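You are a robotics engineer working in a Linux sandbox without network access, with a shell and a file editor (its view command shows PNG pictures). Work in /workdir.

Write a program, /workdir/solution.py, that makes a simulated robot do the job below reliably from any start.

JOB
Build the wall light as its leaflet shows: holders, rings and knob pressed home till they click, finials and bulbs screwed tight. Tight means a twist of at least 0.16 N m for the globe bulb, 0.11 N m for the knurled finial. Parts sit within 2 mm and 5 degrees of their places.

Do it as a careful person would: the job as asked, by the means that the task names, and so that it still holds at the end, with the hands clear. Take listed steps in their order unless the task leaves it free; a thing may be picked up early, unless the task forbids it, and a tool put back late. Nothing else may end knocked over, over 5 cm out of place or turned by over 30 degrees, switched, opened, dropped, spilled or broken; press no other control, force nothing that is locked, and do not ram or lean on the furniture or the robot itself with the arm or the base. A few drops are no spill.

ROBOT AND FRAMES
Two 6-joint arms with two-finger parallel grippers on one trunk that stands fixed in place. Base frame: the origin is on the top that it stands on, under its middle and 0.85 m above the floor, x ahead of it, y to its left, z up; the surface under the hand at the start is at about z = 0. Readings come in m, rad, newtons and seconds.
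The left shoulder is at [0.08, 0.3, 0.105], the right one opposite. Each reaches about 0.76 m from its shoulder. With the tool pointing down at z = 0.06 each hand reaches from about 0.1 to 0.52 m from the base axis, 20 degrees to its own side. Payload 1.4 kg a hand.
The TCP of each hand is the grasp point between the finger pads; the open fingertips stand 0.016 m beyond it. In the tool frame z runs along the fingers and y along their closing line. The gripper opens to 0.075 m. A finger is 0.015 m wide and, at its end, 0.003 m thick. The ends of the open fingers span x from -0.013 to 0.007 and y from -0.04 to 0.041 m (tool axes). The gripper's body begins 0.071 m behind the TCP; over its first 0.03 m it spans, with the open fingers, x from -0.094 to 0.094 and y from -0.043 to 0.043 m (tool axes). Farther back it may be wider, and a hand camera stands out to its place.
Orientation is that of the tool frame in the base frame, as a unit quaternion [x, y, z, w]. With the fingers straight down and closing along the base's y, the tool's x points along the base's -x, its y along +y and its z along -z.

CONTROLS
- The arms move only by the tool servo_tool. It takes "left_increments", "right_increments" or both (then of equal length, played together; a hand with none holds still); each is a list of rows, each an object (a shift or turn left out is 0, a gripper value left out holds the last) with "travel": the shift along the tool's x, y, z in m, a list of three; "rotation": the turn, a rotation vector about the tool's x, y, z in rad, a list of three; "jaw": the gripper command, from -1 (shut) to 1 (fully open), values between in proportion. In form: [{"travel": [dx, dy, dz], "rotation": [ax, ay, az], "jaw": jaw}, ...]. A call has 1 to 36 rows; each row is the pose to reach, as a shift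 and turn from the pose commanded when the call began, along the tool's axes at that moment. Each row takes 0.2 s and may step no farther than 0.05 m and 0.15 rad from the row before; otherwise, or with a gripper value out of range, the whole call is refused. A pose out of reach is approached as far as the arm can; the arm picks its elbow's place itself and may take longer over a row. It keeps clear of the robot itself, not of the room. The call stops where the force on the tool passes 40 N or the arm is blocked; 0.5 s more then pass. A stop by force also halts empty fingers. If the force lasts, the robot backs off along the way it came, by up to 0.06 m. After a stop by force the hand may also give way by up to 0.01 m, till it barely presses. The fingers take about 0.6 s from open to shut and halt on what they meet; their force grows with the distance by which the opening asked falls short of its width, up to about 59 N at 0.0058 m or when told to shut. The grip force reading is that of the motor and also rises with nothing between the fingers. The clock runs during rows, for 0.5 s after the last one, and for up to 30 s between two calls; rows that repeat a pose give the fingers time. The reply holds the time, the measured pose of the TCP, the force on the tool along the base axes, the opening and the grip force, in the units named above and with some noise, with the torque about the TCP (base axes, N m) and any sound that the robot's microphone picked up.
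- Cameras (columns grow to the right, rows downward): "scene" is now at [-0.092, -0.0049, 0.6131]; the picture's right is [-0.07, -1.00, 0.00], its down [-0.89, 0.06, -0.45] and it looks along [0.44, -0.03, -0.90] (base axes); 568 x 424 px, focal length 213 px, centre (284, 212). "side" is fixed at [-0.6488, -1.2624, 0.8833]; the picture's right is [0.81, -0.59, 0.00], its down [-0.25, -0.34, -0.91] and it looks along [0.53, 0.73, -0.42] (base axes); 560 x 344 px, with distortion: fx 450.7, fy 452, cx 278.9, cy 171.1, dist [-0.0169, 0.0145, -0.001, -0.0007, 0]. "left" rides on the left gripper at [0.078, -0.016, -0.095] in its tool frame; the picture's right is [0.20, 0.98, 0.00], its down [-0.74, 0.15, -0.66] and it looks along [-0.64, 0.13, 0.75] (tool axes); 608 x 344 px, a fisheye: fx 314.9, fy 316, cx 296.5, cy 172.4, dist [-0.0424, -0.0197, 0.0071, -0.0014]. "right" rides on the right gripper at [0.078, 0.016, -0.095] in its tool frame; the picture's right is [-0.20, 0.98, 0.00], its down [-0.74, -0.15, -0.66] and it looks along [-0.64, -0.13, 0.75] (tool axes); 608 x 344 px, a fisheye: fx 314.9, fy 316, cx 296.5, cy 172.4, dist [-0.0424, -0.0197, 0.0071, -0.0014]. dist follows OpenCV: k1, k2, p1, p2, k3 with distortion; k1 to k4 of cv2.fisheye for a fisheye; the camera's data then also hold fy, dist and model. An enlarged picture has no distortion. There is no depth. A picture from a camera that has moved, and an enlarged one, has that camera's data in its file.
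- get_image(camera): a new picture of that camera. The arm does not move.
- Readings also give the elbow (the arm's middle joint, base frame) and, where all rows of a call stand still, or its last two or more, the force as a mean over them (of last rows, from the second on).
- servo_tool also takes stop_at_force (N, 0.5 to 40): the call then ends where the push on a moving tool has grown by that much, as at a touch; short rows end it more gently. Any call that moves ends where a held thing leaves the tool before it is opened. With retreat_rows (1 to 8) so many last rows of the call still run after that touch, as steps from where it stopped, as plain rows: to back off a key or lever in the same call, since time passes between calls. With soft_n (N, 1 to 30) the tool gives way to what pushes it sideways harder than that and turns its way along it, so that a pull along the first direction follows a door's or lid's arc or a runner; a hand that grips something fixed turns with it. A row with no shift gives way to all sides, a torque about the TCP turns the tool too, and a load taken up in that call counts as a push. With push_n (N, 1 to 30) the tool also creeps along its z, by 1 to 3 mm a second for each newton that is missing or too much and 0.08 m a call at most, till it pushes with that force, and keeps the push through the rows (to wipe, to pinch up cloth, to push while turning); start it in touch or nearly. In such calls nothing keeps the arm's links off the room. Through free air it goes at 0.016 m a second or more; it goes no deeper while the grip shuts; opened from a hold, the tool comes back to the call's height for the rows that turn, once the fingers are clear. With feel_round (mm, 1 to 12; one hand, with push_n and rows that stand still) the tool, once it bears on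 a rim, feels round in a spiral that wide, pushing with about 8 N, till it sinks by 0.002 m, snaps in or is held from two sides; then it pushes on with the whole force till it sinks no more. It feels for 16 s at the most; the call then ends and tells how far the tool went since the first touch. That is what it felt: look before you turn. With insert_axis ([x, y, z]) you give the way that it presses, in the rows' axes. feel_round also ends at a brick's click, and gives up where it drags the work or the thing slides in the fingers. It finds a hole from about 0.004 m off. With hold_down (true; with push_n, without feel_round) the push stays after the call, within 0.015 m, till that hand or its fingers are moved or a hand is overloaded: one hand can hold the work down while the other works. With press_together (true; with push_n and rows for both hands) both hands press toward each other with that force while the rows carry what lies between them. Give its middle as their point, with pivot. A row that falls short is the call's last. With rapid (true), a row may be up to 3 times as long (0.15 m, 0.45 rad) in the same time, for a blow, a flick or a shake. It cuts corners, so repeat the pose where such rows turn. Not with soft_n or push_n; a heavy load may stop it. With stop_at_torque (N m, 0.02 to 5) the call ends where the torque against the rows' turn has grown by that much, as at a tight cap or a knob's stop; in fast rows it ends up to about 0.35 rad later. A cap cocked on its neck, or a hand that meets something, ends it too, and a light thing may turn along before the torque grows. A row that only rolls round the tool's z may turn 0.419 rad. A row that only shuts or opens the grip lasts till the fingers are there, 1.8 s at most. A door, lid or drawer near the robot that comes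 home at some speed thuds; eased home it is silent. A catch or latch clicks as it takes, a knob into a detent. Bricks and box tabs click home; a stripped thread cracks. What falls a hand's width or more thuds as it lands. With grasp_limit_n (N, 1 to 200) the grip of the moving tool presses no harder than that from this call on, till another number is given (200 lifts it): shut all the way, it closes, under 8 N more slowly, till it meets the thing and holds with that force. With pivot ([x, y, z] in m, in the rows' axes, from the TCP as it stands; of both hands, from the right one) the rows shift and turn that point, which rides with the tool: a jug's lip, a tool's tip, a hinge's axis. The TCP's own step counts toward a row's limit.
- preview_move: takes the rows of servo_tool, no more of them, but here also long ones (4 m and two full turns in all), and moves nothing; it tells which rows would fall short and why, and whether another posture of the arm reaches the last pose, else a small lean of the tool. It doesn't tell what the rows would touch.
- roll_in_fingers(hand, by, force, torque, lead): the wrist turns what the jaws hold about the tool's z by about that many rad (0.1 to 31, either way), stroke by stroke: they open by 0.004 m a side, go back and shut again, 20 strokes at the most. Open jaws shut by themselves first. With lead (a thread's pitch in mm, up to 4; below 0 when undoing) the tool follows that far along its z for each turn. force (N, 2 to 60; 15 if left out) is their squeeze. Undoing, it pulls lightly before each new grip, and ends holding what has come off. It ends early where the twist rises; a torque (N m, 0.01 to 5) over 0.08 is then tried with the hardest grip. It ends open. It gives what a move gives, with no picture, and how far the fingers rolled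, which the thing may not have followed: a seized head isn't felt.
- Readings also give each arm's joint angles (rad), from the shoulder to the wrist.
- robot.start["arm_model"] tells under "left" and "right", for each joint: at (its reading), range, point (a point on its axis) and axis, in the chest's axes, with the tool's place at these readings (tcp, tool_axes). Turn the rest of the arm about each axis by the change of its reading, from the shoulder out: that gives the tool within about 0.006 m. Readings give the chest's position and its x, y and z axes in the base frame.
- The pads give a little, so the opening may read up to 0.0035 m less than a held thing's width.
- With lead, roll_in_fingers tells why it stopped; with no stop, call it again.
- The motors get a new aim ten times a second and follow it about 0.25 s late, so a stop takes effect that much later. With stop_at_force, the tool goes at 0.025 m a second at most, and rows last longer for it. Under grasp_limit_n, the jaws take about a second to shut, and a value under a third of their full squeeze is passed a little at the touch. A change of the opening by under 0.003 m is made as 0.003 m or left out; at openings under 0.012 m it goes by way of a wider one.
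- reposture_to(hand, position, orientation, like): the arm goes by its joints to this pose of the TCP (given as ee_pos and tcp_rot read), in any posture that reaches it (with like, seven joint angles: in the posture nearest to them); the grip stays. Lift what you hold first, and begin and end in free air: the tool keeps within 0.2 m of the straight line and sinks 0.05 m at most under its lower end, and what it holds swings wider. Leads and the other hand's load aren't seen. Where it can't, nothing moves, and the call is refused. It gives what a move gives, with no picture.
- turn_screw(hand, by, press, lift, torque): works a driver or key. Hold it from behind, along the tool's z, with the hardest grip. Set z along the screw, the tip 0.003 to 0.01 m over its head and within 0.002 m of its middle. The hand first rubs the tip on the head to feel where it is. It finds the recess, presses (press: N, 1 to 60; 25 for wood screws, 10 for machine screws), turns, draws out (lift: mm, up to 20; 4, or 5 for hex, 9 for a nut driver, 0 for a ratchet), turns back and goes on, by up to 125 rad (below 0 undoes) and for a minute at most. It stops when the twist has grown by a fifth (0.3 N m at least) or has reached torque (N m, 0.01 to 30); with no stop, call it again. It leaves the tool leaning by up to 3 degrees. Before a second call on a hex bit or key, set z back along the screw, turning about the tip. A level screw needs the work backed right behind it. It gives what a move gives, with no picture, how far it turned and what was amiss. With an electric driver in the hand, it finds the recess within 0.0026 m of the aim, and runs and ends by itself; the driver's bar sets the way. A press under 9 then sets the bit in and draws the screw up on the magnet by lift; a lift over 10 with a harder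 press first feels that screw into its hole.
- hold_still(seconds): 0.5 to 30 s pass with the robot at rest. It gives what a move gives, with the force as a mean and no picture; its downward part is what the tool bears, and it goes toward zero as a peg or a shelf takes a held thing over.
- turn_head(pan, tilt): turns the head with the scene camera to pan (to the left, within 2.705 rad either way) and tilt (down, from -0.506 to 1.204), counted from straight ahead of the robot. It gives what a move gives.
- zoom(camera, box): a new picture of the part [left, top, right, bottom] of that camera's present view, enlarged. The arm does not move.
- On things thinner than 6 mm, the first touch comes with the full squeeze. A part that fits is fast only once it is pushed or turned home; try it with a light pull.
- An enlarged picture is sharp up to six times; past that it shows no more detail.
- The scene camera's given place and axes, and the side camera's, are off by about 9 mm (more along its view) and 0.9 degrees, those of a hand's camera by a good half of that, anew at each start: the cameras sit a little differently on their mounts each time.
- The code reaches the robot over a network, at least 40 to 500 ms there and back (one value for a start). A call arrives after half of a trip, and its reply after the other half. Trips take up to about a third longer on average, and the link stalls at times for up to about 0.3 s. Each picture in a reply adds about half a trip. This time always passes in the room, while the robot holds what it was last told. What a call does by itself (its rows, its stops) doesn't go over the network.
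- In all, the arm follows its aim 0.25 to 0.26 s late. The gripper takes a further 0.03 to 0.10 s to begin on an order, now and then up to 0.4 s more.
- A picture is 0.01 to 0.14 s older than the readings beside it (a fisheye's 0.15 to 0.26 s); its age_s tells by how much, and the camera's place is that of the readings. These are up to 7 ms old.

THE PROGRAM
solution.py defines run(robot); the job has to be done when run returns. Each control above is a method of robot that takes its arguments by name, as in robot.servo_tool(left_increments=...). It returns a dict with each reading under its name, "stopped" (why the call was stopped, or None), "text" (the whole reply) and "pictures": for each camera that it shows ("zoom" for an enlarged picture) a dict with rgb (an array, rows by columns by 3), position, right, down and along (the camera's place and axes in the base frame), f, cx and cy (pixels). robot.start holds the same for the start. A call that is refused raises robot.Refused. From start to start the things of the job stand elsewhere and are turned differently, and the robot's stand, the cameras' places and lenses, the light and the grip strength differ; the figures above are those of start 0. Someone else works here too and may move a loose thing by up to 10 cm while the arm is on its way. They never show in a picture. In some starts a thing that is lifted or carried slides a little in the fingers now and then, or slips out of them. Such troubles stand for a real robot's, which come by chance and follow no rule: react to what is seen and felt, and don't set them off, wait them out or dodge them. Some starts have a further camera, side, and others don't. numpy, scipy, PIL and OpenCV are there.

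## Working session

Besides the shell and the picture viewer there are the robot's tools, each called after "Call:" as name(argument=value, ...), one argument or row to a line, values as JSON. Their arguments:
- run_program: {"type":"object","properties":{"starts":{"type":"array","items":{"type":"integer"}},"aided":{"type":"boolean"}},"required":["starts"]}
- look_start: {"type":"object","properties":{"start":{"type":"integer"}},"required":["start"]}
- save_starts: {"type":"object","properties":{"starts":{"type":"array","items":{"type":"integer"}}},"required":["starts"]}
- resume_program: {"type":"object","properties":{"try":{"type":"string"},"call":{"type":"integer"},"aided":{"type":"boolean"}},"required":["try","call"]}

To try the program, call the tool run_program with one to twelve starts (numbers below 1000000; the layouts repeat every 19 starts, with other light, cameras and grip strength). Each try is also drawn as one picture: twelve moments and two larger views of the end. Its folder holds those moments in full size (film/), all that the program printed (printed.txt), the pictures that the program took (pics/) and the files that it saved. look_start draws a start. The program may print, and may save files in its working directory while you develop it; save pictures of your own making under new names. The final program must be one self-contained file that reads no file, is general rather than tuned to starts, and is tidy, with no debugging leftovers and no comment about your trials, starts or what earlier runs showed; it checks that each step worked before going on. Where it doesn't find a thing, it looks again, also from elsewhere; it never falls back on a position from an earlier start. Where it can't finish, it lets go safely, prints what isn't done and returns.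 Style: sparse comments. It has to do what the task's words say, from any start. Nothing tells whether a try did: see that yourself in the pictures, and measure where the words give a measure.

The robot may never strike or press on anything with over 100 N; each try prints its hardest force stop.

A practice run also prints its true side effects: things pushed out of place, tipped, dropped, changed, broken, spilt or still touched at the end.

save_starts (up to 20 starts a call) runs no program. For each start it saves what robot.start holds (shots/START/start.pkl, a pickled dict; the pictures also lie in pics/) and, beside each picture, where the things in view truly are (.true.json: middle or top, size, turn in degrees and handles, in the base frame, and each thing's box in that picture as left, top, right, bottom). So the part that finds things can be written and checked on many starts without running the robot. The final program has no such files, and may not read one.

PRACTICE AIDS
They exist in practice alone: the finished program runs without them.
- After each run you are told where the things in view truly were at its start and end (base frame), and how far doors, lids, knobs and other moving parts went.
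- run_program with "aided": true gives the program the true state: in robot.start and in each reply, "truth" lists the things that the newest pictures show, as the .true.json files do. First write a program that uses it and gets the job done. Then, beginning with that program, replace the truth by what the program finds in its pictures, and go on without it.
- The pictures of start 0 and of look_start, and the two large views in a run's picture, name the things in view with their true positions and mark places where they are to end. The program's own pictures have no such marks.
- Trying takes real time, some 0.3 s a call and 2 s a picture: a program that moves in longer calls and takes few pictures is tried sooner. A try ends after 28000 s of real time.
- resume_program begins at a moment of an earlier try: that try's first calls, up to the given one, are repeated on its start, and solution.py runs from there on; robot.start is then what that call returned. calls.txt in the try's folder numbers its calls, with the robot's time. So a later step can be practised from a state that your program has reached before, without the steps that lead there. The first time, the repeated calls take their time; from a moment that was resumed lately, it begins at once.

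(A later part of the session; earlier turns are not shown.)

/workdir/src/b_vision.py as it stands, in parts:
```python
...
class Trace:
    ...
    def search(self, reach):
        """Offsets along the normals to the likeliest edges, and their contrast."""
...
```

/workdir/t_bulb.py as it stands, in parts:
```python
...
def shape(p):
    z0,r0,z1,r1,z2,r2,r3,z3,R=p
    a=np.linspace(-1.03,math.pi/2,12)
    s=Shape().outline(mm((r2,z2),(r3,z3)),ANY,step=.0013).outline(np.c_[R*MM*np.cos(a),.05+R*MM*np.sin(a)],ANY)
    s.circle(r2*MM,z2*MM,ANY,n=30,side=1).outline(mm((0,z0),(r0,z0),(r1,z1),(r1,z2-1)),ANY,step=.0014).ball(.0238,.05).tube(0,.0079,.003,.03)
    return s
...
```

Call:
run_program(
  starts=[115,117,118,138,120,121,132,133,143,146,147,168],
)

```text
start 115: the program ran to its end; ended at 2561 s after 1192 calls; force stops 0; side effects: none; picture: runs/051_start115/film.png
truly, at the start (base frame, m): light backboard middle [0.291, 0.291, 0.027], turned 20.0 degrees; rosette middle [0.305, 0.505, 0.011], turned -90.0 degrees; amber shade middle [0.238, 0.076, 0.012], turned -90.0 degrees; rosette middle [0.305, 0.583, 0.011], turned -90.0 degrees; amber shade middle [0.238, -0.012, 0.012], turned -90.0 degrees; rosette middle [0.293, 0.651, 0.011], turned 57.0 degrees; amber shade middle [0.238, -0.1, 0.012], turned -90.0 degrees; cover plate middle [0.408, 0.59, 0.013], turned -90.0 degrees; lamp holder middle [0.175, 0.675, 0.012], turned -175.0 degrees; shade ring middle [0.304, 0.069, 0.013], turned -25.0 degrees; globe bulb middle [0.421, 0.088, 0.025], turned 95.0 degrees; lamp holder middle [0.136, 0.461, 0.013], turned -38.0 degrees; shade ring middle [0.318, -0.004, 0.013], turned -90.0 degrees; globe bulb middle [0.418, -0.012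, 0.03], turned 14.0 degrees; lamp holder middle [0.06, 0.608, 0.013], turned -165.0 degrees; shade ring middle [0.313, -0.106, 0.013], turned 127.0 degrees
truly, at the end (base frame, m): light backboard middle [0.29, 0.292, 0.027], turned 20.0 degrees; rosette middle [0.21, 0.277, 0.05], turned -115.0 degrees; amber shade middle [0.285, 0.305, 0.063], turned -40.0 degrees; rosette middle [0.286, 0.304, 0.05], turned -130.0 degrees; amber shade middle [0.211, 0.277, 0.063], turned -40.0 degrees; rosette middle [0.361, 0.332, 0.05], turned -41.0 degrees; amber shade middle [0.36, 0.332, 0.063], turned 5.0 degrees; cover plate middle [0.286, 0.304, 0.036], turned -160.0 degrees; lamp holder middle [0.361, 0.332, 0.048], turned 110.0 degrees; shade ring middle [0.286, 0.304, 0.067], turned 23.0 degrees; globe bulb middle [0.211, 0.277, 0.092], turned -165.0 degrees; lamp holder middle [0.211, 0.277, 0.048], turned 168.0 degrees; shade ring middle [0.211, 0.277, 0.067], turned -55.0 degrees; globe bulb middle [0.286, 0.304, 0.092], turned -158.0 degrees; lamp holder middle [0.286, 0.304, 0.048], turned 104.0 degrees; shade ring middle [0.361, 0.332, 0.067], turned -138.0 degrees
The wall light is built.

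start 117: the program ran to its end; ended at 2179 s after 1099 calls; force stops 0; side effects: none; picture: runs/051_start117/film.png
truly, at the start (base frame, m): light backboard middle [0.278, 0.305, 0.027], turned 25.0 degrees; rosette middle [0.238, 0.616, 0.011], turned -106.0 degrees; amber shade middle [0.238, 0.076, 0.012], turned -90.0 degrees; rosette middle [0.305, 0.583, 0.011], turned -90.0 degrees; amber shade middle [0.238, -0.012, 0.012], turned -90.0 degrees; rosette middle [0.305, 0.661, 0.011], turned -90.0 degrees; amber shade middle [0.238, -0.1, 0.012], turned -90.0 degrees; cover plate middle [0.408, 0.59, 0.013], turned -90.0 degrees; lamp holder middle [0.105, 0.454, 0.012], turned 166.0 degrees; shade ring middle [0.318, 0.076, 0.013], turned -90.0 degrees; globe bulb middle [0.397, 0.102, 0.03], turned 79.0 degrees; lamp holder middle [0.234, 0.49, 0.017], turned -49.0 degrees; shade ring middle [0.329, -0.028, 0.013], turned 74.0 degrees; globe bulb middle [0.396, -0.008, 0.042], turned -90.0 degrees; lamp holder middle [0.118, 0.5, 0.012], turned 39.0 degrees; shade ring middle [0.34, 0.027, 0.013], turned 88.0 degrees
truly, at the end (base frame, m): light backboard middle [0.277, 0.306, 0.027], turned 24.0 degrees; rosette middle [0.199, 0.285, 0.05], turned -141.0 degrees; amber shade middle [0.271, 0.318, 0.063], turned -22.0 degrees; rosette middle [0.273, 0.317, 0.05], turned -111.0 degrees; amber shade middle [0.199, 0.285, 0.063], turned -35.0 degrees; rosette middle [0.344, 0.351, 0.05], turned -170.0 degrees; amber shade middle [0.345, 0.351, 0.063], turned 13.0 degrees; cover plate middle [0.271, 0.317, 0.036], turned -155.0 degrees; lamp holder middle [0.345, 0.351, 0.048], turned -33.0 degrees; shade ring middle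 [0.199, 0.285, 0.067], turned -37.0 degrees; globe bulb middle [0.272, 0.318, 0.092], turned -146.0 degrees; lamp holder middle [0.272, 0.318, 0.048], turned -161.0 degrees; shade ring middle [0.272, 0.318, 0.067], turned -157.0 degrees; globe bulb middle [0.199, 0.285, 0.092], turned -61.0 degrees; lamp holder middle [0.199, 0.285, 0.048], turned -122.0 degrees; shade ring middle [0.345, 0.351, 0.067], turned 127.0 degrees
The wall light is built.

start 118: the program ran to its end; ended at 2247 s after 1113 calls; force stops 0; side effects: none; picture: runs/051_start118/film.png
truly, at the start (base frame, m): light backboard middle [0.294, 0.285, 0.027], turned 158.0 degrees; rosette middle [0.305, 0.505, 0.011], turned -90.0 degrees; amber shade middle [0.238, 0.076, 0.012], turned -90.0 degrees; rosette middle [0.305, 0.583, 0.011], turned -90.0 degrees; amber shade middle [0.238, -0.012, 0.012], turned -90.0 degrees; rosette middle [0.305, 0.661, 0.011], turned -90.0 degrees; amber shade middle [0.238, -0.1, 0.012], turned -90.0 degrees; cover plate middle [0.408, 0.59, 0.013], turned -90.0 degrees; lamp holder middle [0.114, 0.481, 0.013], turned -175.0 degrees; shade ring middle [0.318, 0.076, 0.013], turned -90.0 degrees; globe bulb middle [0.365, 0.111, 0.024], turned -166.0 degrees; lamp holder middle [0.18, 0.448, 0.013], turned -75.0 degrees; shade ring middle [0.324, 0.01, 0.013], turned -96.0 degrees; globe bulb middle [0.354, 0.049, 0.024], turned 160.0 degrees; lamp holder middle [0.095, 0.599, 0.013], turned -38.0 degrees; shade ring middle [0.309, -0.093, 0.013], turned -135.0 degrees
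truly, at the end (base frame, m): light backboard middle [0.295, 0.285, 0.027], turned 158.0 degrees; rosette middle [0.365, 0.244, 0.05], turned -141.0 degrees; amber shade middle [0.29, 0.273, 0.063], turned -38.0 degrees; rosette middle [0.291, 0.273, 0.05], turned -142.0 degrees; amber shade middle [0.365, 0.243, 0.063], turned -34.0 degrees; rosette middle [0.216, 0.302, 0.05], turned -126.0 degrees; amber shade middle [0.215, 0.302, 0.063], turned 12.0 degrees; cover plate middle [0.29, 0.273, 0.036], turned 159.0 degrees; lamp holder middle [0.29, 0.273, 0.048], turned -85.0 degrees; shade ring middle [0.216, 0.303, 0.067], turned -38.0 degrees; globe bulb middle [0.29, 0.273, 0.092], turned -136.0 degrees; lamp holder middle [0.216, 0.303, 0.048], turned -143.0 degrees; shade ring middle [0.365, 0.243, 0.067], turned 16.0 degrees; globe bulb middle [0.365, 0.243, 0.092], turned -101.0 degrees; lamp holder middle [0.365, 0.243, 0.048], turned 154.0 degrees; shade ring middle [0.29, 0.273, 0.067], turned 173.0 degrees
The wall light is built.

start 138: the program ran to its end; ended at 2363 s after 914 calls; force stops 0; side effects: none; picture: runs/051_start138/film.png
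truly, at the start (base frame, m): light backboard middle [0.344, 0.2, 0.027], turned -97.0 degrees; rosette middle [0.305, 0.405, 0.011], turned -90.0 degrees; amber shade middle [0.238, -0.024, 0.012], turned -90.0 degrees; rosette middle [0.305, 0.483, 0.011], turned -90.0 degrees; amber shade middle [0.238, -0.112, 0.012], turned -90.0 degrees; rosette middle [0.273, 0.575, 0.011], turned -16.0 degrees; amber shade middle [0.238, -0.2, 0.012], turned -90.0 degrees; cover plate middle [0.408, 0.49, 0.013], turned -90.0 degrees; lamp holder middle [0.149, 0.496, 0.013], turned 176.0 degrees; shade ring middle [0.318, -0.024, 0.013], turned -90.0 degrees; globe bulb middle [0.396, -0.024, 0.042], turned -90.0 degrees; lamp holder middle [0.088, 0.527, 0.013], turned -116.0 degrees; shade ring middle [0.333, -0.079, 0.013], turned 8.0 degrees; globe bulb middle [0.396, -0.108, 0.042], turned -90.0 degrees; lamp holder middle [0.128, 0.39, 0.013], turned -80.0 degrees; shade ring middle [0.318, -0.184, 0.013], turned -90.0 degrees
truly, at the end (base frame, m): light backboard middle [0.344, 0.199, 0.027], turned -97.0 degrees; rosette middle [0.367, 0.277, 0.05], turned -83.0 degrees; amber shade middle [0.366, 0.277, 0.063], turned 7.0 degrees; rosette middle [0.356, 0.198, 0.05], turned 128.0 degrees; amber shade middle [0.357, 0.198, 0.063], turned -172.0 degrees; rosette middle [0.347, 0.118, 0.05], turned -127.0 degrees; amber shade middle [0.347, 0.118, 0.063], turned -83.0 degrees; cover plate middle [0.356, 0.199, 0.036], turned 83.0 degrees; lamp holder middle [0.367, 0.277, 0.048], turned 139.0 degrees; shade ring middle [0.367, 0.277, 0.067], turned 22.0 degrees; globe bulb middle [0.367, 0.277, 0.092], turned -45.0 degrees; lamp holder middle [0.347, 0.118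, 0.048], turned 169.0 degrees; shade ring middle [0.357, 0.198, 0.067], turned 148.0 degrees; globe bulb middle [0.357, 0.198, 0.092], turned -64.0 degrees; lamp holder middle [0.357, 0.198, 0.048], turned 152.0 degrees; shade ring middle [0.347, 0.118, 0.067], turned -68.0 degrees
The wall light is built.

start 120: the program ran to its end; ended at 2438 s after 1053 calls; force stops 0; side effects: none; picture: runs/051_start120/film.png
truly, at the start (base frame, m): light backboard middle [0.289, 0.291, 0.027], turned 8.0 degrees; rosette middle [0.305, 0.505, 0.011], turned -90.0 degrees; amber shade middle [0.238, 0.076, 0.012], turned -90.0 degrees; rosette middle [0.305, 0.583, 0.011], turned -90.0 degrees; amber shade middle [0.238, -0.012, 0.012], turned -90.0 degrees; rosette middle [0.305, 0.661, 0.011], turned -90.0 degrees; amber shade middle [0.238, -0.1, 0.012], turned -90.0 degrees; cover plate middle [0.408, 0.59, 0.013], turned -90.0 degrees; lamp holder middle [0.155, 0.712, 0.013], turned -87.0 degrees; shade ring middle [0.332, 0.025, 0.013], turned 109.0 degrees; globe bulb middle [0.395, 0.1, 0.03], turned -44.0 degrees; lamp holder middle [0.139, 0.641, 0.013], turned -126.0 degrees; shade ring middle [0.332, -0.031, 0.013], turned 104.0 degrees; globe bulb middle [0.421, 0.023, 0.024], turned 92.0 degrees; lamp holder middle [0.096, 0.481, 0.013], turned 56.0 degrees; shade ring middle [0.318, -0.084, 0.013], turned -90.0 degrees
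truly, at the end (base frame, m): light backboard middle [0.289, 0.292, 0.027], turned 8.0 degrees; rosette middle [0.208, 0.294, 0.05], turned -126.0 degrees; amber shade middle [0.287, 0.305, 0.063], turned -24.0 degrees; rosette middle [0.287, 0.305, 0.05], turned -127.0 degrees; amber shade middle [0.207, 0.294, 0.063], turned -23.0 degrees; rosette middle [0.367, 0.316, 0.05], turned -172.0 degrees; amber shade middle [0.366, 0.317, 0.063], turned 7.0 degrees; cover plate middle [0.286, 0.305, 0.036], turned -172.0 degrees; lamp holder middle [0.287, 0.305, 0.048], turned 72.0 degrees; shade ring middle [0.208, 0.293, 0.067], turned 173.0 degrees; globe bulb middle [0.208, 0.293, 0.092], turned -146.0 degrees; lamp holder middle [0.366, 0.316, 0.048], turned -162.0 degrees; shade ring middle [0.287, 0.305, 0.067], turned 126.0 degrees; globe bulb middle [0.287, 0.305, 0.092], turned -179.0 degrees; lamp holder middle [0.208, 0.293, 0.048], turned 88.0 degrees; shade ring middle [0.366, 0.316, 0.067], turned 67.0 degrees
The wall light is built.

start 121: the program ran to its end; ended at 2571 s after 1091 calls; force stops 0; side effects: none; picture: runs/051_start121/film.png
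truly, at the start (base frame, m): light backboard middle [0.309, 0.286, 0.027], turned -147.0 degrees; rosette middle [0.278, 0.485, 0.011], turned -133.0 degrees; amber shade middle [0.241, 0.088, 0.012], turned -92.0 degrees; rosette middle [0.305, 0.583, 0.011], turned -90.0 degrees; amber shade middle [0.239, 0.0, 0.012], turned -92.0 degrees; rosette middle [0.338, 0.66, 0.011], turned 176.0 degrees; amber shade middle [0.236, -0.088, 0.012], turned -92.0 degrees; cover plate middle [0.408, 0.59, 0.013], turned -90.0 degrees; lamp holder middle [0.225, 0.549, 0.018], turned 52.0 degrees; shade ring middle [0.321, 0.085, 0.013], turned -92.0 degrees; globe bulb middle [0.429, 0.074, 0.024], turned 22.0 degrees; lamp holder middle [0.118, 0.468, 0.013], turned 164.0 degrees; shade ring middle [0.319, 0.005, 0.013], turned -92.0 degrees; globe bulb middle [0.397, -0.001, 0.042], turned -92.0 degrees; lamp holder middle [0.125, 0.602, 0.013], turned 94.0 degrees; shade ring middle [0.316, -0.075, 0.013], turned -92.0 degrees
truly, at the end (base frame, m): light backboard middle [0.309, 0.286, 0.027], turned -147.0 degrees; rosette middle [0.316, 0.275, 0.05], turned -174.0 degrees; amber shade middle [0.382, 0.319, 0.063], turned -43.0 degrees; rosette middle [0.382, 0.319, 0.05], turned -147.0 degrees; amber shade middle [0.315, 0.275, 0.063], turned -28.0 degrees; rosette middle [0.249, 0.231, 0.05], turned 77.0 degrees; amber shade middle [0.248, 0.231, 0.063], turned -1.0 degrees; cover plate middle [0.315, 0.275, 0.036], turned -147.0 degrees; lamp holder middle [0.316, 0.275, 0.048], turned 84.0 degrees; shade ring middle [0.383, 0.319, 0.067], turned -89.0 degrees; globe bulb middle [0.316, 0.275, 0.092], turned 111.0 degrees; lamp holder middle [0.383, 0.319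, 0.048], turned -163.0 degrees; shade ring middle [0.316, 0.275, 0.067], turned 46.0 degrees; globe bulb middle [0.383, 0.319, 0.092], turned -51.0 degrees; lamp holder middle [0.249, 0.231, 0.048], turned 63.0 degrees; shade ring middle [0.249, 0.231, 0.067], turned 45.0 degrees
The wall light is built.

start 132: the program ran to its end; ended at 2141 s after 1085 calls; force stops 0; side effects: none; picture: runs/051_start132/film.png
truly, at the start (base frame, m): light backboard middle [0.286, 0.313, 0.027], turned -156.0 degrees; rosette middle [0.305, 0.505, 0.011], turned -90.0 degrees; amber shade middle [0.243, 0.1, 0.012], turned -92.0 degrees; rosette middle [0.305, 0.583, 0.011], turned -90.0 degrees; amber shade middle [0.24, 0.012, 0.012], turned -92.0 degrees; rosette middle [0.305, 0.661, 0.011], turned -90.0 degrees; amber shade middle [0.237, -0.076, 0.012], turned -92.0 degrees; cover plate middle [0.408, 0.59, 0.013], turned -90.0 degrees; lamp holder middle [0.166, 0.593, 0.013], turned -95.0 degrees; shade ring middle [0.32, 0.122, 0.013], turned -80.0 degrees; globe bulb middle [0.401, 0.095, 0.042], turned -92.0 degrees; lamp holder middle [0.069, 0.669, 0.013], turned 110.0 degrees; shade ring middle [0.336, 0.039, 0.013], turned 116.0 degrees; globe bulb middle [0.398, 0.011, 0.042], turned -92.0 degrees; lamp holder middle [0.099, 0.53, 0.013], turned 52.0 degrees; shade ring middle [0.306, -0.046, 0.013], turned -156.0 degrees
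truly, at the end (base frame, m): light backboard middle [0.286, 0.313, 0.027], turned -156.0 degrees; rosette middle [0.364, 0.334, 0.05], turned -123.0 degrees; amber shade middle [0.365, 0.334, 0.063], turned -38.0 degrees; rosette middle [0.291, 0.302, 0.05], turned -126.0 degrees; amber shade middle [0.292, 0.302, 0.063], turned -23.0 degrees; rosette middle [0.219, 0.269, 0.05], turned -80.0 degrees; amber shade middle [0.218, 0.269, 0.063], turned -9.0 degrees; cover plate middle [0.293, 0.301, 0.036], turned -156.0 degrees; lamp holder middle [0.292, 0.301, 0.048], turned 87.0 degrees; shade ring middle [0.291, 0.301, 0.067], turned 20.0 degrees; globe bulb middle [0.365, 0.334, 0.092], turned -63.0 degrees; lamp holder middle [0.218, 0.269, 0.048], turned 134.0 degrees; shade ring middle [0.218, 0.269, 0.067], turned -105.0 degrees; globe bulb middle [0.291, 0.301, 0.092], turned -83.0 degrees; lamp holder middle [0.365, 0.334, 0.048], turned 74.0 degrees; shade ring middle [0.365, 0.334, 0.067], turned -117.0 degrees
The wall light is built.

start 133: the program ran to its end; ended at 2170 s after 990 calls; force stops 0; side effects: none; picture: runs/051_start133/film.png
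truly, at the start (base frame, m): light backboard middle [0.351, -0.002, 0.027], turned -78.0 degrees; rosette middle [0.328, 0.198, 0.011], turned 145.0 degrees; amber shade middle [0.238, -0.224, 0.012], turned -90.0 degrees; rosette middle [0.305, 0.297, 0.011], turned 105.0 degrees; amber shade middle [0.238, -0.312, 0.012], turned -90.0 degrees; rosette middle [0.236, 0.198, 0.011], turned -114.0 degrees; amber shade middle [0.238, -0.4, 0.012], turned -90.0 degrees; cover plate middle [0.408, 0.29, 0.013], turned -90.0 degrees; lamp holder middle [0.09, 0.153, 0.013], turned 66.0 degrees; shade ring middle [0.312, -0.231, 0.013], turned -163.0 degrees; globe bulb middle [0.428, -0.226, 0.024], turned 28.0 degrees; lamp holder middle [0.158, 0.361, 0.013], turned 125.0 degrees; shade ring middle [0.337, -0.3, 0.013], turned -175.0 degrees; globe bulb middle [0.396, -0.308, 0.042], turned -90.0 degrees; lamp holder middle [0.235, 0.318, 0.031], turned -90.0 degrees; shade ring middle [0.323, -0.409, 0.013], turned 26.0 degrees
truly, at the end (base frame, m): light backboard middle [0.351, -0.001, 0.027], turned -78.0 degrees; rosette middle [0.364, 0.001, 0.05], turned 85.0 degrees; amber shade middle [0.348, 0.08, 0.063], turned 162.0 degrees; rosette middle [0.347, 0.079, 0.05], turned 28.0 degrees; amber shade middle [0.363, 0.001, 0.063], turned -120.0 degrees; rosette middle [0.381, -0.077, 0.05], turned -143.0 degrees; amber shade middle [0.38, -0.077, 0.063], turned 72.0 degrees; cover plate middle [0.363, 0.001, 0.036], turned 102.0 degrees; lamp holder middle [0.364, 0.002, 0.048], turned 84.0 degrees; shade ring middle [0.347, 0.08, 0.067], turned -122.0 degrees; globe bulb middle [0.364, 0.002, 0.092], turned 156.0 degrees; lamp holder middle [0.38,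 -0.077, 0.048], turned 74.0 degrees; shade ring middle [0.38, -0.077, 0.067], turned -133.0 degrees; globe bulb middle [0.347, 0.08, 0.092], turned -27.0 degrees; lamp holder middle [0.347, 0.08, 0.048], turned -137.0 degrees; shade ring middle [0.364, 0.002, 0.067], turned -22.0 degrees
The wall light is built.

start 143: the program ran to its end; ended at 2043 s after 950 calls; force stops 0; side effects: none; picture: runs/051_start143/film.png
truly, at the start (base frame, m): light backboard middle [0.319, 0.288, 0.027], turned -92.0 degrees; rosette middle [0.305, 0.505, 0.011], turned -90.0 degrees; amber shade middle [0.238, 0.076, 0.012], turned -90.0 degrees; rosette middle [0.305, 0.583, 0.011], turned -90.0 degrees; amber shade middle [0.257, -0.011, 0.012], turned 93.0 degrees; rosette middle [0.323, 0.679, 0.011], turned 16.0 degrees; amber shade middle [0.238, -0.1, 0.012], turned -90.0 degrees; cover plate middle [0.408, 0.59, 0.013], turned -90.0 degrees; lamp holder middle [0.148, 0.458, 0.013], turned -126.0 degrees; shade ring middle [0.325, 0.066, 0.013], turned -43.0 degrees; globe bulb middle [0.44, 0.107, 0.023], turned 63.0 degrees; lamp holder middle [0.124, 0.533, 0.013], turned -54.0 degrees; shade ring middle [0.318, -0.004, 0.013], turned -90.0 degrees; globe bulb middle [0.396, -0.008, 0.042], turned -90.0 degrees; lamp holder middle [0.177, 0.632, 0.013], turned 89.0 degrees; shade ring middle [0.318, -0.084, 0.013], turned -90.0 degrees
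truly, at the end (base frame, m): light backboard middle [0.319, 0.289, 0.027], turned -92.0 degrees; rosette middle [0.336, 0.368, 0.05], turned -77.0 degrees; amber shade middle [0.336, 0.368, 0.063], turned 11.0 degrees; rosette middle [0.333, 0.288, 0.05], turned 148.0 degrees; amber shade middle [0.332, 0.289, 0.063], turned 65.0 degrees; rosette middle [0.33, 0.208, 0.05], turned 14.0 degrees; amber shade middle [0.331, 0.208, 0.063], turned -47.0 degrees; cover plate middle [0.333, 0.289, 0.036], turned 88.0 degrees; lamp holder middle [0.332, 0.288, 0.048], turned -172.0 degrees; shade ring middle [0.335, 0.368, 0.067], turned 15.0 degrees; globe bulb middle [0.33, 0.208, 0.092], turned 179.0 degrees; lamp holder middle [0.335, 0.368, 0.048], turned -176.0 degrees; shade ring middle [0.332, 0.288, 0.067], turned -3.0 degrees; globe bulb middle [0.335, 0.368, 0.092], turned -70.0 degrees; lamp holder middle [0.33, 0.208, 0.048], turned 61.0 degrees; shade ring middle [0.33, 0.208, 0.067], turned 42.0 degrees
The wall light is built.

start 146: the program ran to its end; ended at 2619 s after 1110 calls; force stops 0; side effects: none; picture: runs/051_start146/film.png
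truly, at the start (base frame, m): light backboard middle [0.274, 0.208, 0.027], turned 159.0 degrees; rosette middle [0.305, 0.405, 0.011], turned -90.0 degrees; amber shade middle [0.238, -0.024, 0.012], turned -90.0 degrees; rosette middle [0.305, 0.483, 0.011], turned -90.0 degrees; amber shade middle [0.238, -0.112, 0.012], turned -90.0 degrees; rosette middle [0.235, 0.475, 0.011], turned -160.0 degrees; amber shade middle [0.238, -0.2, 0.012], turned -90.0 degrees; cover plate middle [0.408, 0.49, 0.013], turned -90.0 degrees; lamp holder middle [0.096, 0.455, 0.012], turned 166.0 degrees; shade ring middle [0.31, -0.032, 0.013], turned -31.0 degrees; globe bulb middle [0.396, -0.024, 0.042], turned -90.0 degrees; lamp holder middle [0.23, 0.573, 0.018], turned -51.0 degrees; shade ring middle [0.308, -0.091, 0.013], turned -10.0 degrees; globe bulb middle [0.426, -0.112, 0.024], turned 61.0 degrees; lamp holder middle [0.137, 0.55, 0.013], turned -144.0 degrees; shade ring middle [0.318, -0.184, 0.013], turned -90.0 degrees
truly, at the end (base frame, m): light backboard middle [0.274, 0.208, 0.027], turned 159.0 degrees; rosette middle [0.27, 0.197, 0.05], turned -126.0 degrees; amber shade middle [0.344, 0.168, 0.063], turned -52.0 degrees; rosette middle [0.195, 0.224, 0.05], turned -140.0 degrees; amber shade middle [0.27, 0.196, 0.063], turned -141.0 degrees; rosette middle [0.345, 0.168, 0.05], turned 135.0 degrees; amber shade middle [0.196, 0.224, 0.063], turned -5.0 degrees; cover plate middle [0.269, 0.196, 0.036], turned 159.0 degrees; lamp holder middle [0.27, 0.196, 0.048], turned -107.0 degrees; shade ring middle [0.345, 0.168, 0.067], turned 52.0 degrees; globe bulb middle [0.345, 0.168, 0.092], turned -63.0 degrees; lamp holder middle [0.345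, 0.168, 0.048], turned -153.0 degrees; shade ring middle [0.27, 0.196, 0.067], turned 136.0 degrees; globe bulb middle [0.27, 0.196, 0.092], turned 119.0 degrees; lamp holder middle [0.195, 0.224, 0.048], turned 149.0 degrees; shade ring middle [0.195, 0.224, 0.067], turned -22.0 degrees
The wall light is built.

start 147: the program ran to its end; ended at 2300 s after 965 calls; force stops 0; side effects: none; picture: runs/051_start147/film.png
truly, at the start (base frame, m): light backboard middle [0.309, 0.187, 0.027], turned 149.0 degrees; rosette middle [0.292, 0.408, 0.011], turned -168.0 degrees; amber shade middle [0.253, -0.005, 0.012], turned 10.0 degrees; rosette middle [0.317, 0.486, 0.011], turned -63.0 degrees; amber shade middle [0.245, -0.084, 0.012], turned -87.0 degrees; rosette middle [0.305, 0.561, 0.011], turned -90.0 degrees; amber shade middle [0.249, -0.172, 0.012], turned -87.0 degrees; cover plate middle [0.408, 0.49, 0.013], turned -90.0 degrees; lamp holder middle [0.138, 0.474, 0.013], turned 100.0 degrees; shade ring middle [0.321, 0.007, 0.013], turned -87.0 degrees; globe bulb middle [0.412, 0.037, 0.024], turned 121.0 degrees; lamp holder middle [0.147, 0.547, 0.013], turned 12.0 degrees; shade ring middle [0.317, -0.084, 0.013], turned -14.0 degrees; globe bulb middle [0.403, -0.073, 0.042], turned -87.0 degrees; lamp holder middle [0.15, 0.392, 0.013], turned -55.0 degrees; shade ring middle [0.318, -0.157, 0.013], turned -135.0 degrees
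truly, at the end (base frame, m): light backboard middle [0.309, 0.187, 0.027], turned 149.0 degrees; rosette middle [0.234, 0.218, 0.05], turned 132.0 degrees; amber shade middle [0.371, 0.136, 0.063], turned 52.0 degrees; rosette middle [0.302, 0.175, 0.05], turned -124.0 degrees; amber shade middle [0.301, 0.176, 0.063], turned -74.0 degrees; rosette middle [0.37, 0.135, 0.05], turned -166.0 degrees; amber shade middle [0.233, 0.218, 0.063], turned 1.0 degrees; cover plate middle [0.301, 0.176, 0.036], turned 149.0 degrees; lamp holder middle [0.302, 0.176, 0.048], turned 93.0 degrees; shade ring middle [0.371, 0.134, 0.067], turned -75.0 degrees; globe bulb middle [0.234, 0.217, 0.092], turned 141.0 degrees; lamp holder middle [0.371, 0.134, 0.048], turned 123.0 degrees; shade ring middle [0.302, 0.176, 0.067], turned 103.0 degrees; globe bulb middle [0.371, 0.134, 0.092], turned -68.0 degrees; lamp holder middle [0.234, 0.217, 0.048], turned 131.0 degrees; shade ring middle [0.234, 0.217, 0.067], turned -79.0 degrees
The wall light is built.

start 168: the program ran to its end; ended at 2090 s after 972 calls; force stops 0; side effects: none; picture: runs/051_start168/film.png
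truly, at the start (base frame, m): light backboard middle [0.348, 0.301, 0.027], turned -89.0 degrees; rosette middle [0.304, 0.486, 0.011], turned -48.0 degrees; amber shade middle [0.238, 0.076, 0.012], turned -90.0 degrees; rosette middle [0.305, 0.583, 0.011], turned -90.0 degrees; amber shade middle [0.238, -0.012, 0.012], turned -90.0 degrees; rosette middle [0.321, 0.688, 0.011], turned -47.0 degrees; amber shade middle [0.238, -0.1, 0.012], turned -90.0 degrees; cover plate middle [0.408, 0.59, 0.013], turned -90.0 degrees; lamp holder middle [0.103, 0.478, 0.013], turned -54.0 degrees; shade ring middle [0.317, 0.1, 0.013], turned -45.0 degrees; globe bulb middle [0.396, 0.076, 0.042], turned -90.0 degrees; lamp holder middle [0.085, 0.642, 0.013], turned 18.0 degrees; shade ring middle [0.336, 0.011, 0.013], turned -12.0 degrees; globe bulb middle [0.434, -0.035, 0.024], turned -95.0 degrees; lamp holder middle [0.135, 0.55, 0.013], turned -156.0 degrees; shade ring middle [0.331, -0.056, 0.013], turned 39.0 degrees
truly, at the end (base frame, m): light backboard middle [0.348, 0.3, 0.027], turned -89.0 degrees; rosette middle [0.361, 0.381, 0.05], turned -77.0 degrees; amber shade middle [0.361, 0.301, 0.063], turned -105.0 degrees; rosette middle [0.362, 0.301, 0.05], turned 151.0 degrees; amber shade middle [0.36, 0.381, 0.063], turned 14.0 degrees; rosette middle [0.363, 0.221, 0.05], turned -75.0 degrees; amber shade middle [0.363, 0.221, 0.063], turned -44.0 degrees; cover plate middle [0.361, 0.301, 0.036], turned 91.0 degrees; lamp holder middle [0.36, 0.381, 0.048], turned -164.0 degrees; shade ring middle [0.361, 0.301, 0.067], turned 45.0 degrees; globe bulb middle [0.36, 0.381, 0.092], turned -39.0 degrees; lamp holder middle [0.362, 0.221, 0.048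], turned 157.0 degrees; shade ring middle [0.36, 0.381, 0.067], turned 48.0 degrees; globe bulb middle [0.362, 0.221, 0.092], turned -128.0 degrees; lamp holder middle [0.361, 0.301, 0.048], turned -179.0 degrees; shade ring middle [0.362, 0.221, 0.067], turned -172.0 degrees
The wall light is built.
```

```bash
cd /workdir && cp solution.py tmp/final_051.py && cmp solution.py runs/051_start115/solution.py && ls runs/051_start115 runs/051_start115/film && ls runs/051_start115/pics | tail -12 && tail -25 runs/051_start115/calls.txt | cut -c1-220
```

```text
runs/051_start115:
calls.txt
film
film.png
pics
printed.txt
solution.py

runs/051_start115/film:
00_0s.png
01_55s.png
02_148s.png
03_236s.png
04_374s.png
05_584s.png
06_894s.png
07_1103s.png
08_1361s.png
09_1677s.png
10_2286s.png
11_2561s.png
929_zoom.json
929_zoom.png
939_zoom.json
939_zoom.png
941_zoom.json
941_zoom.png
950_zoom.json
950_zoom.png
953_zoom.json
953_zoom.png
954_zoom.json
954_zoom.png
1168 2519.2 s servo_tool
1169 2519.5 s zoom
1170 2522.2 s servo_tool
1171 2522.5 s zoom
1172 2525.3 s servo_tool
1173 2525.6 s zoom
1174 2526.3 s zoom
1175 2528.7 s servo_tool
1176 2529.8 s servo_tool
1177 2530.9 s servo_tool
1178 2532.0 s servo_tool
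1179 2534.6 s servo_tool
1180 2535.8 s servo_tool
1181 2537.5 s servo_tool
1182 2539.5 s servo_tool
1183 2541.9 s servo_tool
1184 2543.8 s servo_tool
1185 2545.0 s servo_tool
1186 2546.2 s servo_tool
1187 2548.3 s servo_tool
1188 2548.6 s zoom
1189 2551.6 s servo_tool
1190 2551.9 s zoom
1191 2554.8 s servo_tool
1192 2561.0 s servo_tool
```

```bash
cd /workdir && cat > t_end.py <<'EOF'
import sys, glob, re, cv2, numpy as np
run = int(sys.argv[1]); back = int(sys.argv[2]) if len(sys.argv) > 2 else 1
tiles = []
for d in sorted(glob.glob(f'runs/{run:03d}_*')):
    pics = sorted(glob.glob(d + '/pics/*.png'), key=lambda p: int(re.search(r'/(\d+)_[a-z]+\.png', p).group(1)))
    im = cv2.imread(pics[-back]); im = cv2.resize(im, (470, 470), interpolation=cv2.INTER_AREA)
    cv2.putText(im, d.split('start')[1], (8, 28), 0, 1, (0, 255, 255), 2)
    tiles.append(im)
while len(tiles) % 4: tiles.append(np.zeros_like(tiles[0]))
cv2.imwrite('tmp/a.png', np.vstack([np.hstack(tiles[i:i + 4]) for i in range(0, len(tiles), 4)]))
EOF
python3 t_end.py 51
```

```text
(no output)
```

View /workdir/tmp/a.png

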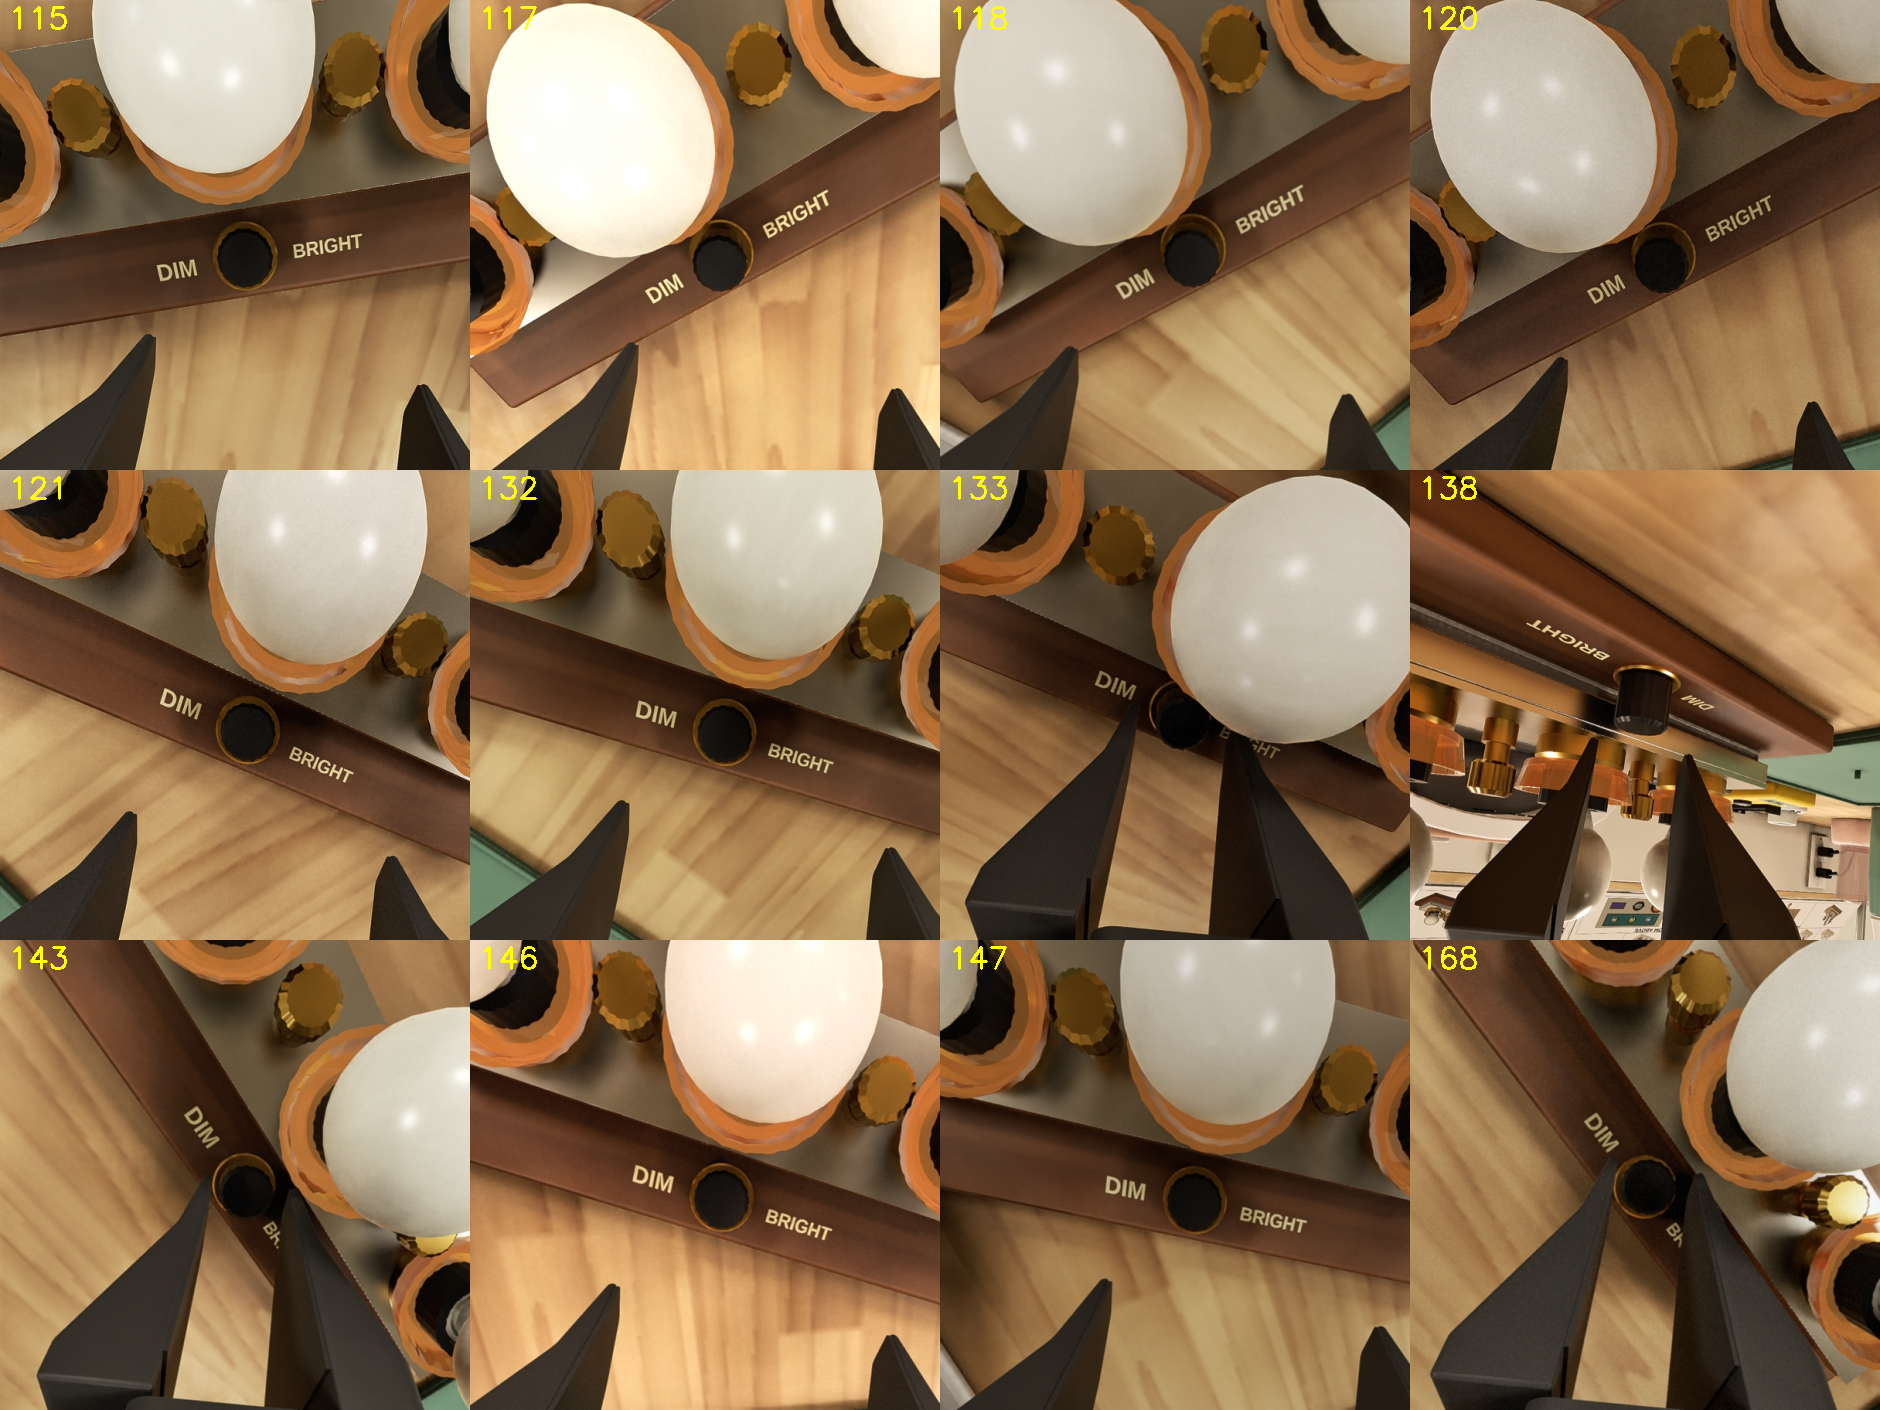

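```bash
cd /workdir && cat > t_end2.py <<'EOF'
import sys, glob, re, cv2, numpy as np
run = int(sys.argv[1])
tiles = []
for d in sorted(glob.glob(f'runs/{run:03d}_*')):
    im = cv2.imread(sorted(glob.glob(d + '/film/*.png'))[-1])
    h, w = im.shape[:2]
    im = cv2.resize(im[int(.12*h):int(.72*h), :int(.78*w)], (640, 368), interpolation=cv2.INTER_CUBIC)
    cv2.putText(im, d.split('start')[1], (8, 28), 0, 1, (0, 255, 255), 2)
    tiles.append(im)
cv2.imwrite('tmp/a.png', np.vstack([np.hstack(tiles[i:i + 3]) for i in range(0, len(tiles), 3)]))
d = 'runs/051_start133'
pics = sorted(glob.glob(d + '/pics/*.png'), key=lambda p: int(re.search(r'/(\d+)_[a-z]+\.png', p).group(1)))
t = [cv2.resize(cv2.imread(p), (300, 300), interpolation=cv2.INTER_AREA) for p in pics[-24:]]
cv2.imwrite('tmp/b.png', np.vstack([np.hstack(t[i:i + 6]) for i in range(0, 24, 6)]))
EOF
python3 t_end2.py 51; for d in runs/051_*; do echo $d $(cat $d/printed.txt) $(awk '{$1=$2=$3=""; print}' $d/calls.txt | sort | uniq -c | sort -rn | cut -c1-110 | tr -s ' ' | tr '\n' ';'); done
```

```text
runs/051_start115 The wall light is built. 993 servo_tool; 171 zoom; 15 reposture_to; 12 preview_move; 1 get_image;
runs/051_start117 The wall light is built. 896 servo_tool; 173 zoom; 18 reposture_to; 11 preview_move; 1 get_image;
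runs/051_start118 The wall light is built. 913 servo_tool; 176 zoom; 13 reposture_to; 10 preview_move; 1 get_image;
runs/051_start120 The wall light is built. 845 servo_tool; 180 zoom; 16 reposture_to; 11 preview_move; 1 get_image;
runs/051_start121 The wall light is built. 905 servo_tool; 167 zoom; 14 reposture_to; 4 preview_move; 1 get_image;
runs/051_start132 The wall light is built. 894 servo_tool; 169 zoom; 15 reposture_to; 6 preview_move; 1 get_image;
runs/051_start133 The wall light is built. 804 servo_tool; 153 zoom; 23 reposture_to; 9 preview_move; 1 get_image;
runs/051_start138 The wall light is built. 746 servo_tool; 144 zoom; 16 reposture_to; 7 preview_move; 1 get_image;
runs/051_start143 The wall light is built. 778 servo_tool; 154 zoom; 12 reposture_to; 5 preview_move; 1 get_image;
runs/051_start146 The wall light is built. 891 servo_tool; 186 zoom; 20 reposture_to; 12 preview_move; 1 get_image;
runs/051_start147 The wall light is built. 771 servo_tool; 170 zoom; 16 reposture_to; 7 preview_move; 1 get_image;
runs/051_start168 The wall light is built. 804 servo_tool; 151 zoom; 14 reposture_to; 2 preview_move; 1 get_image;
```

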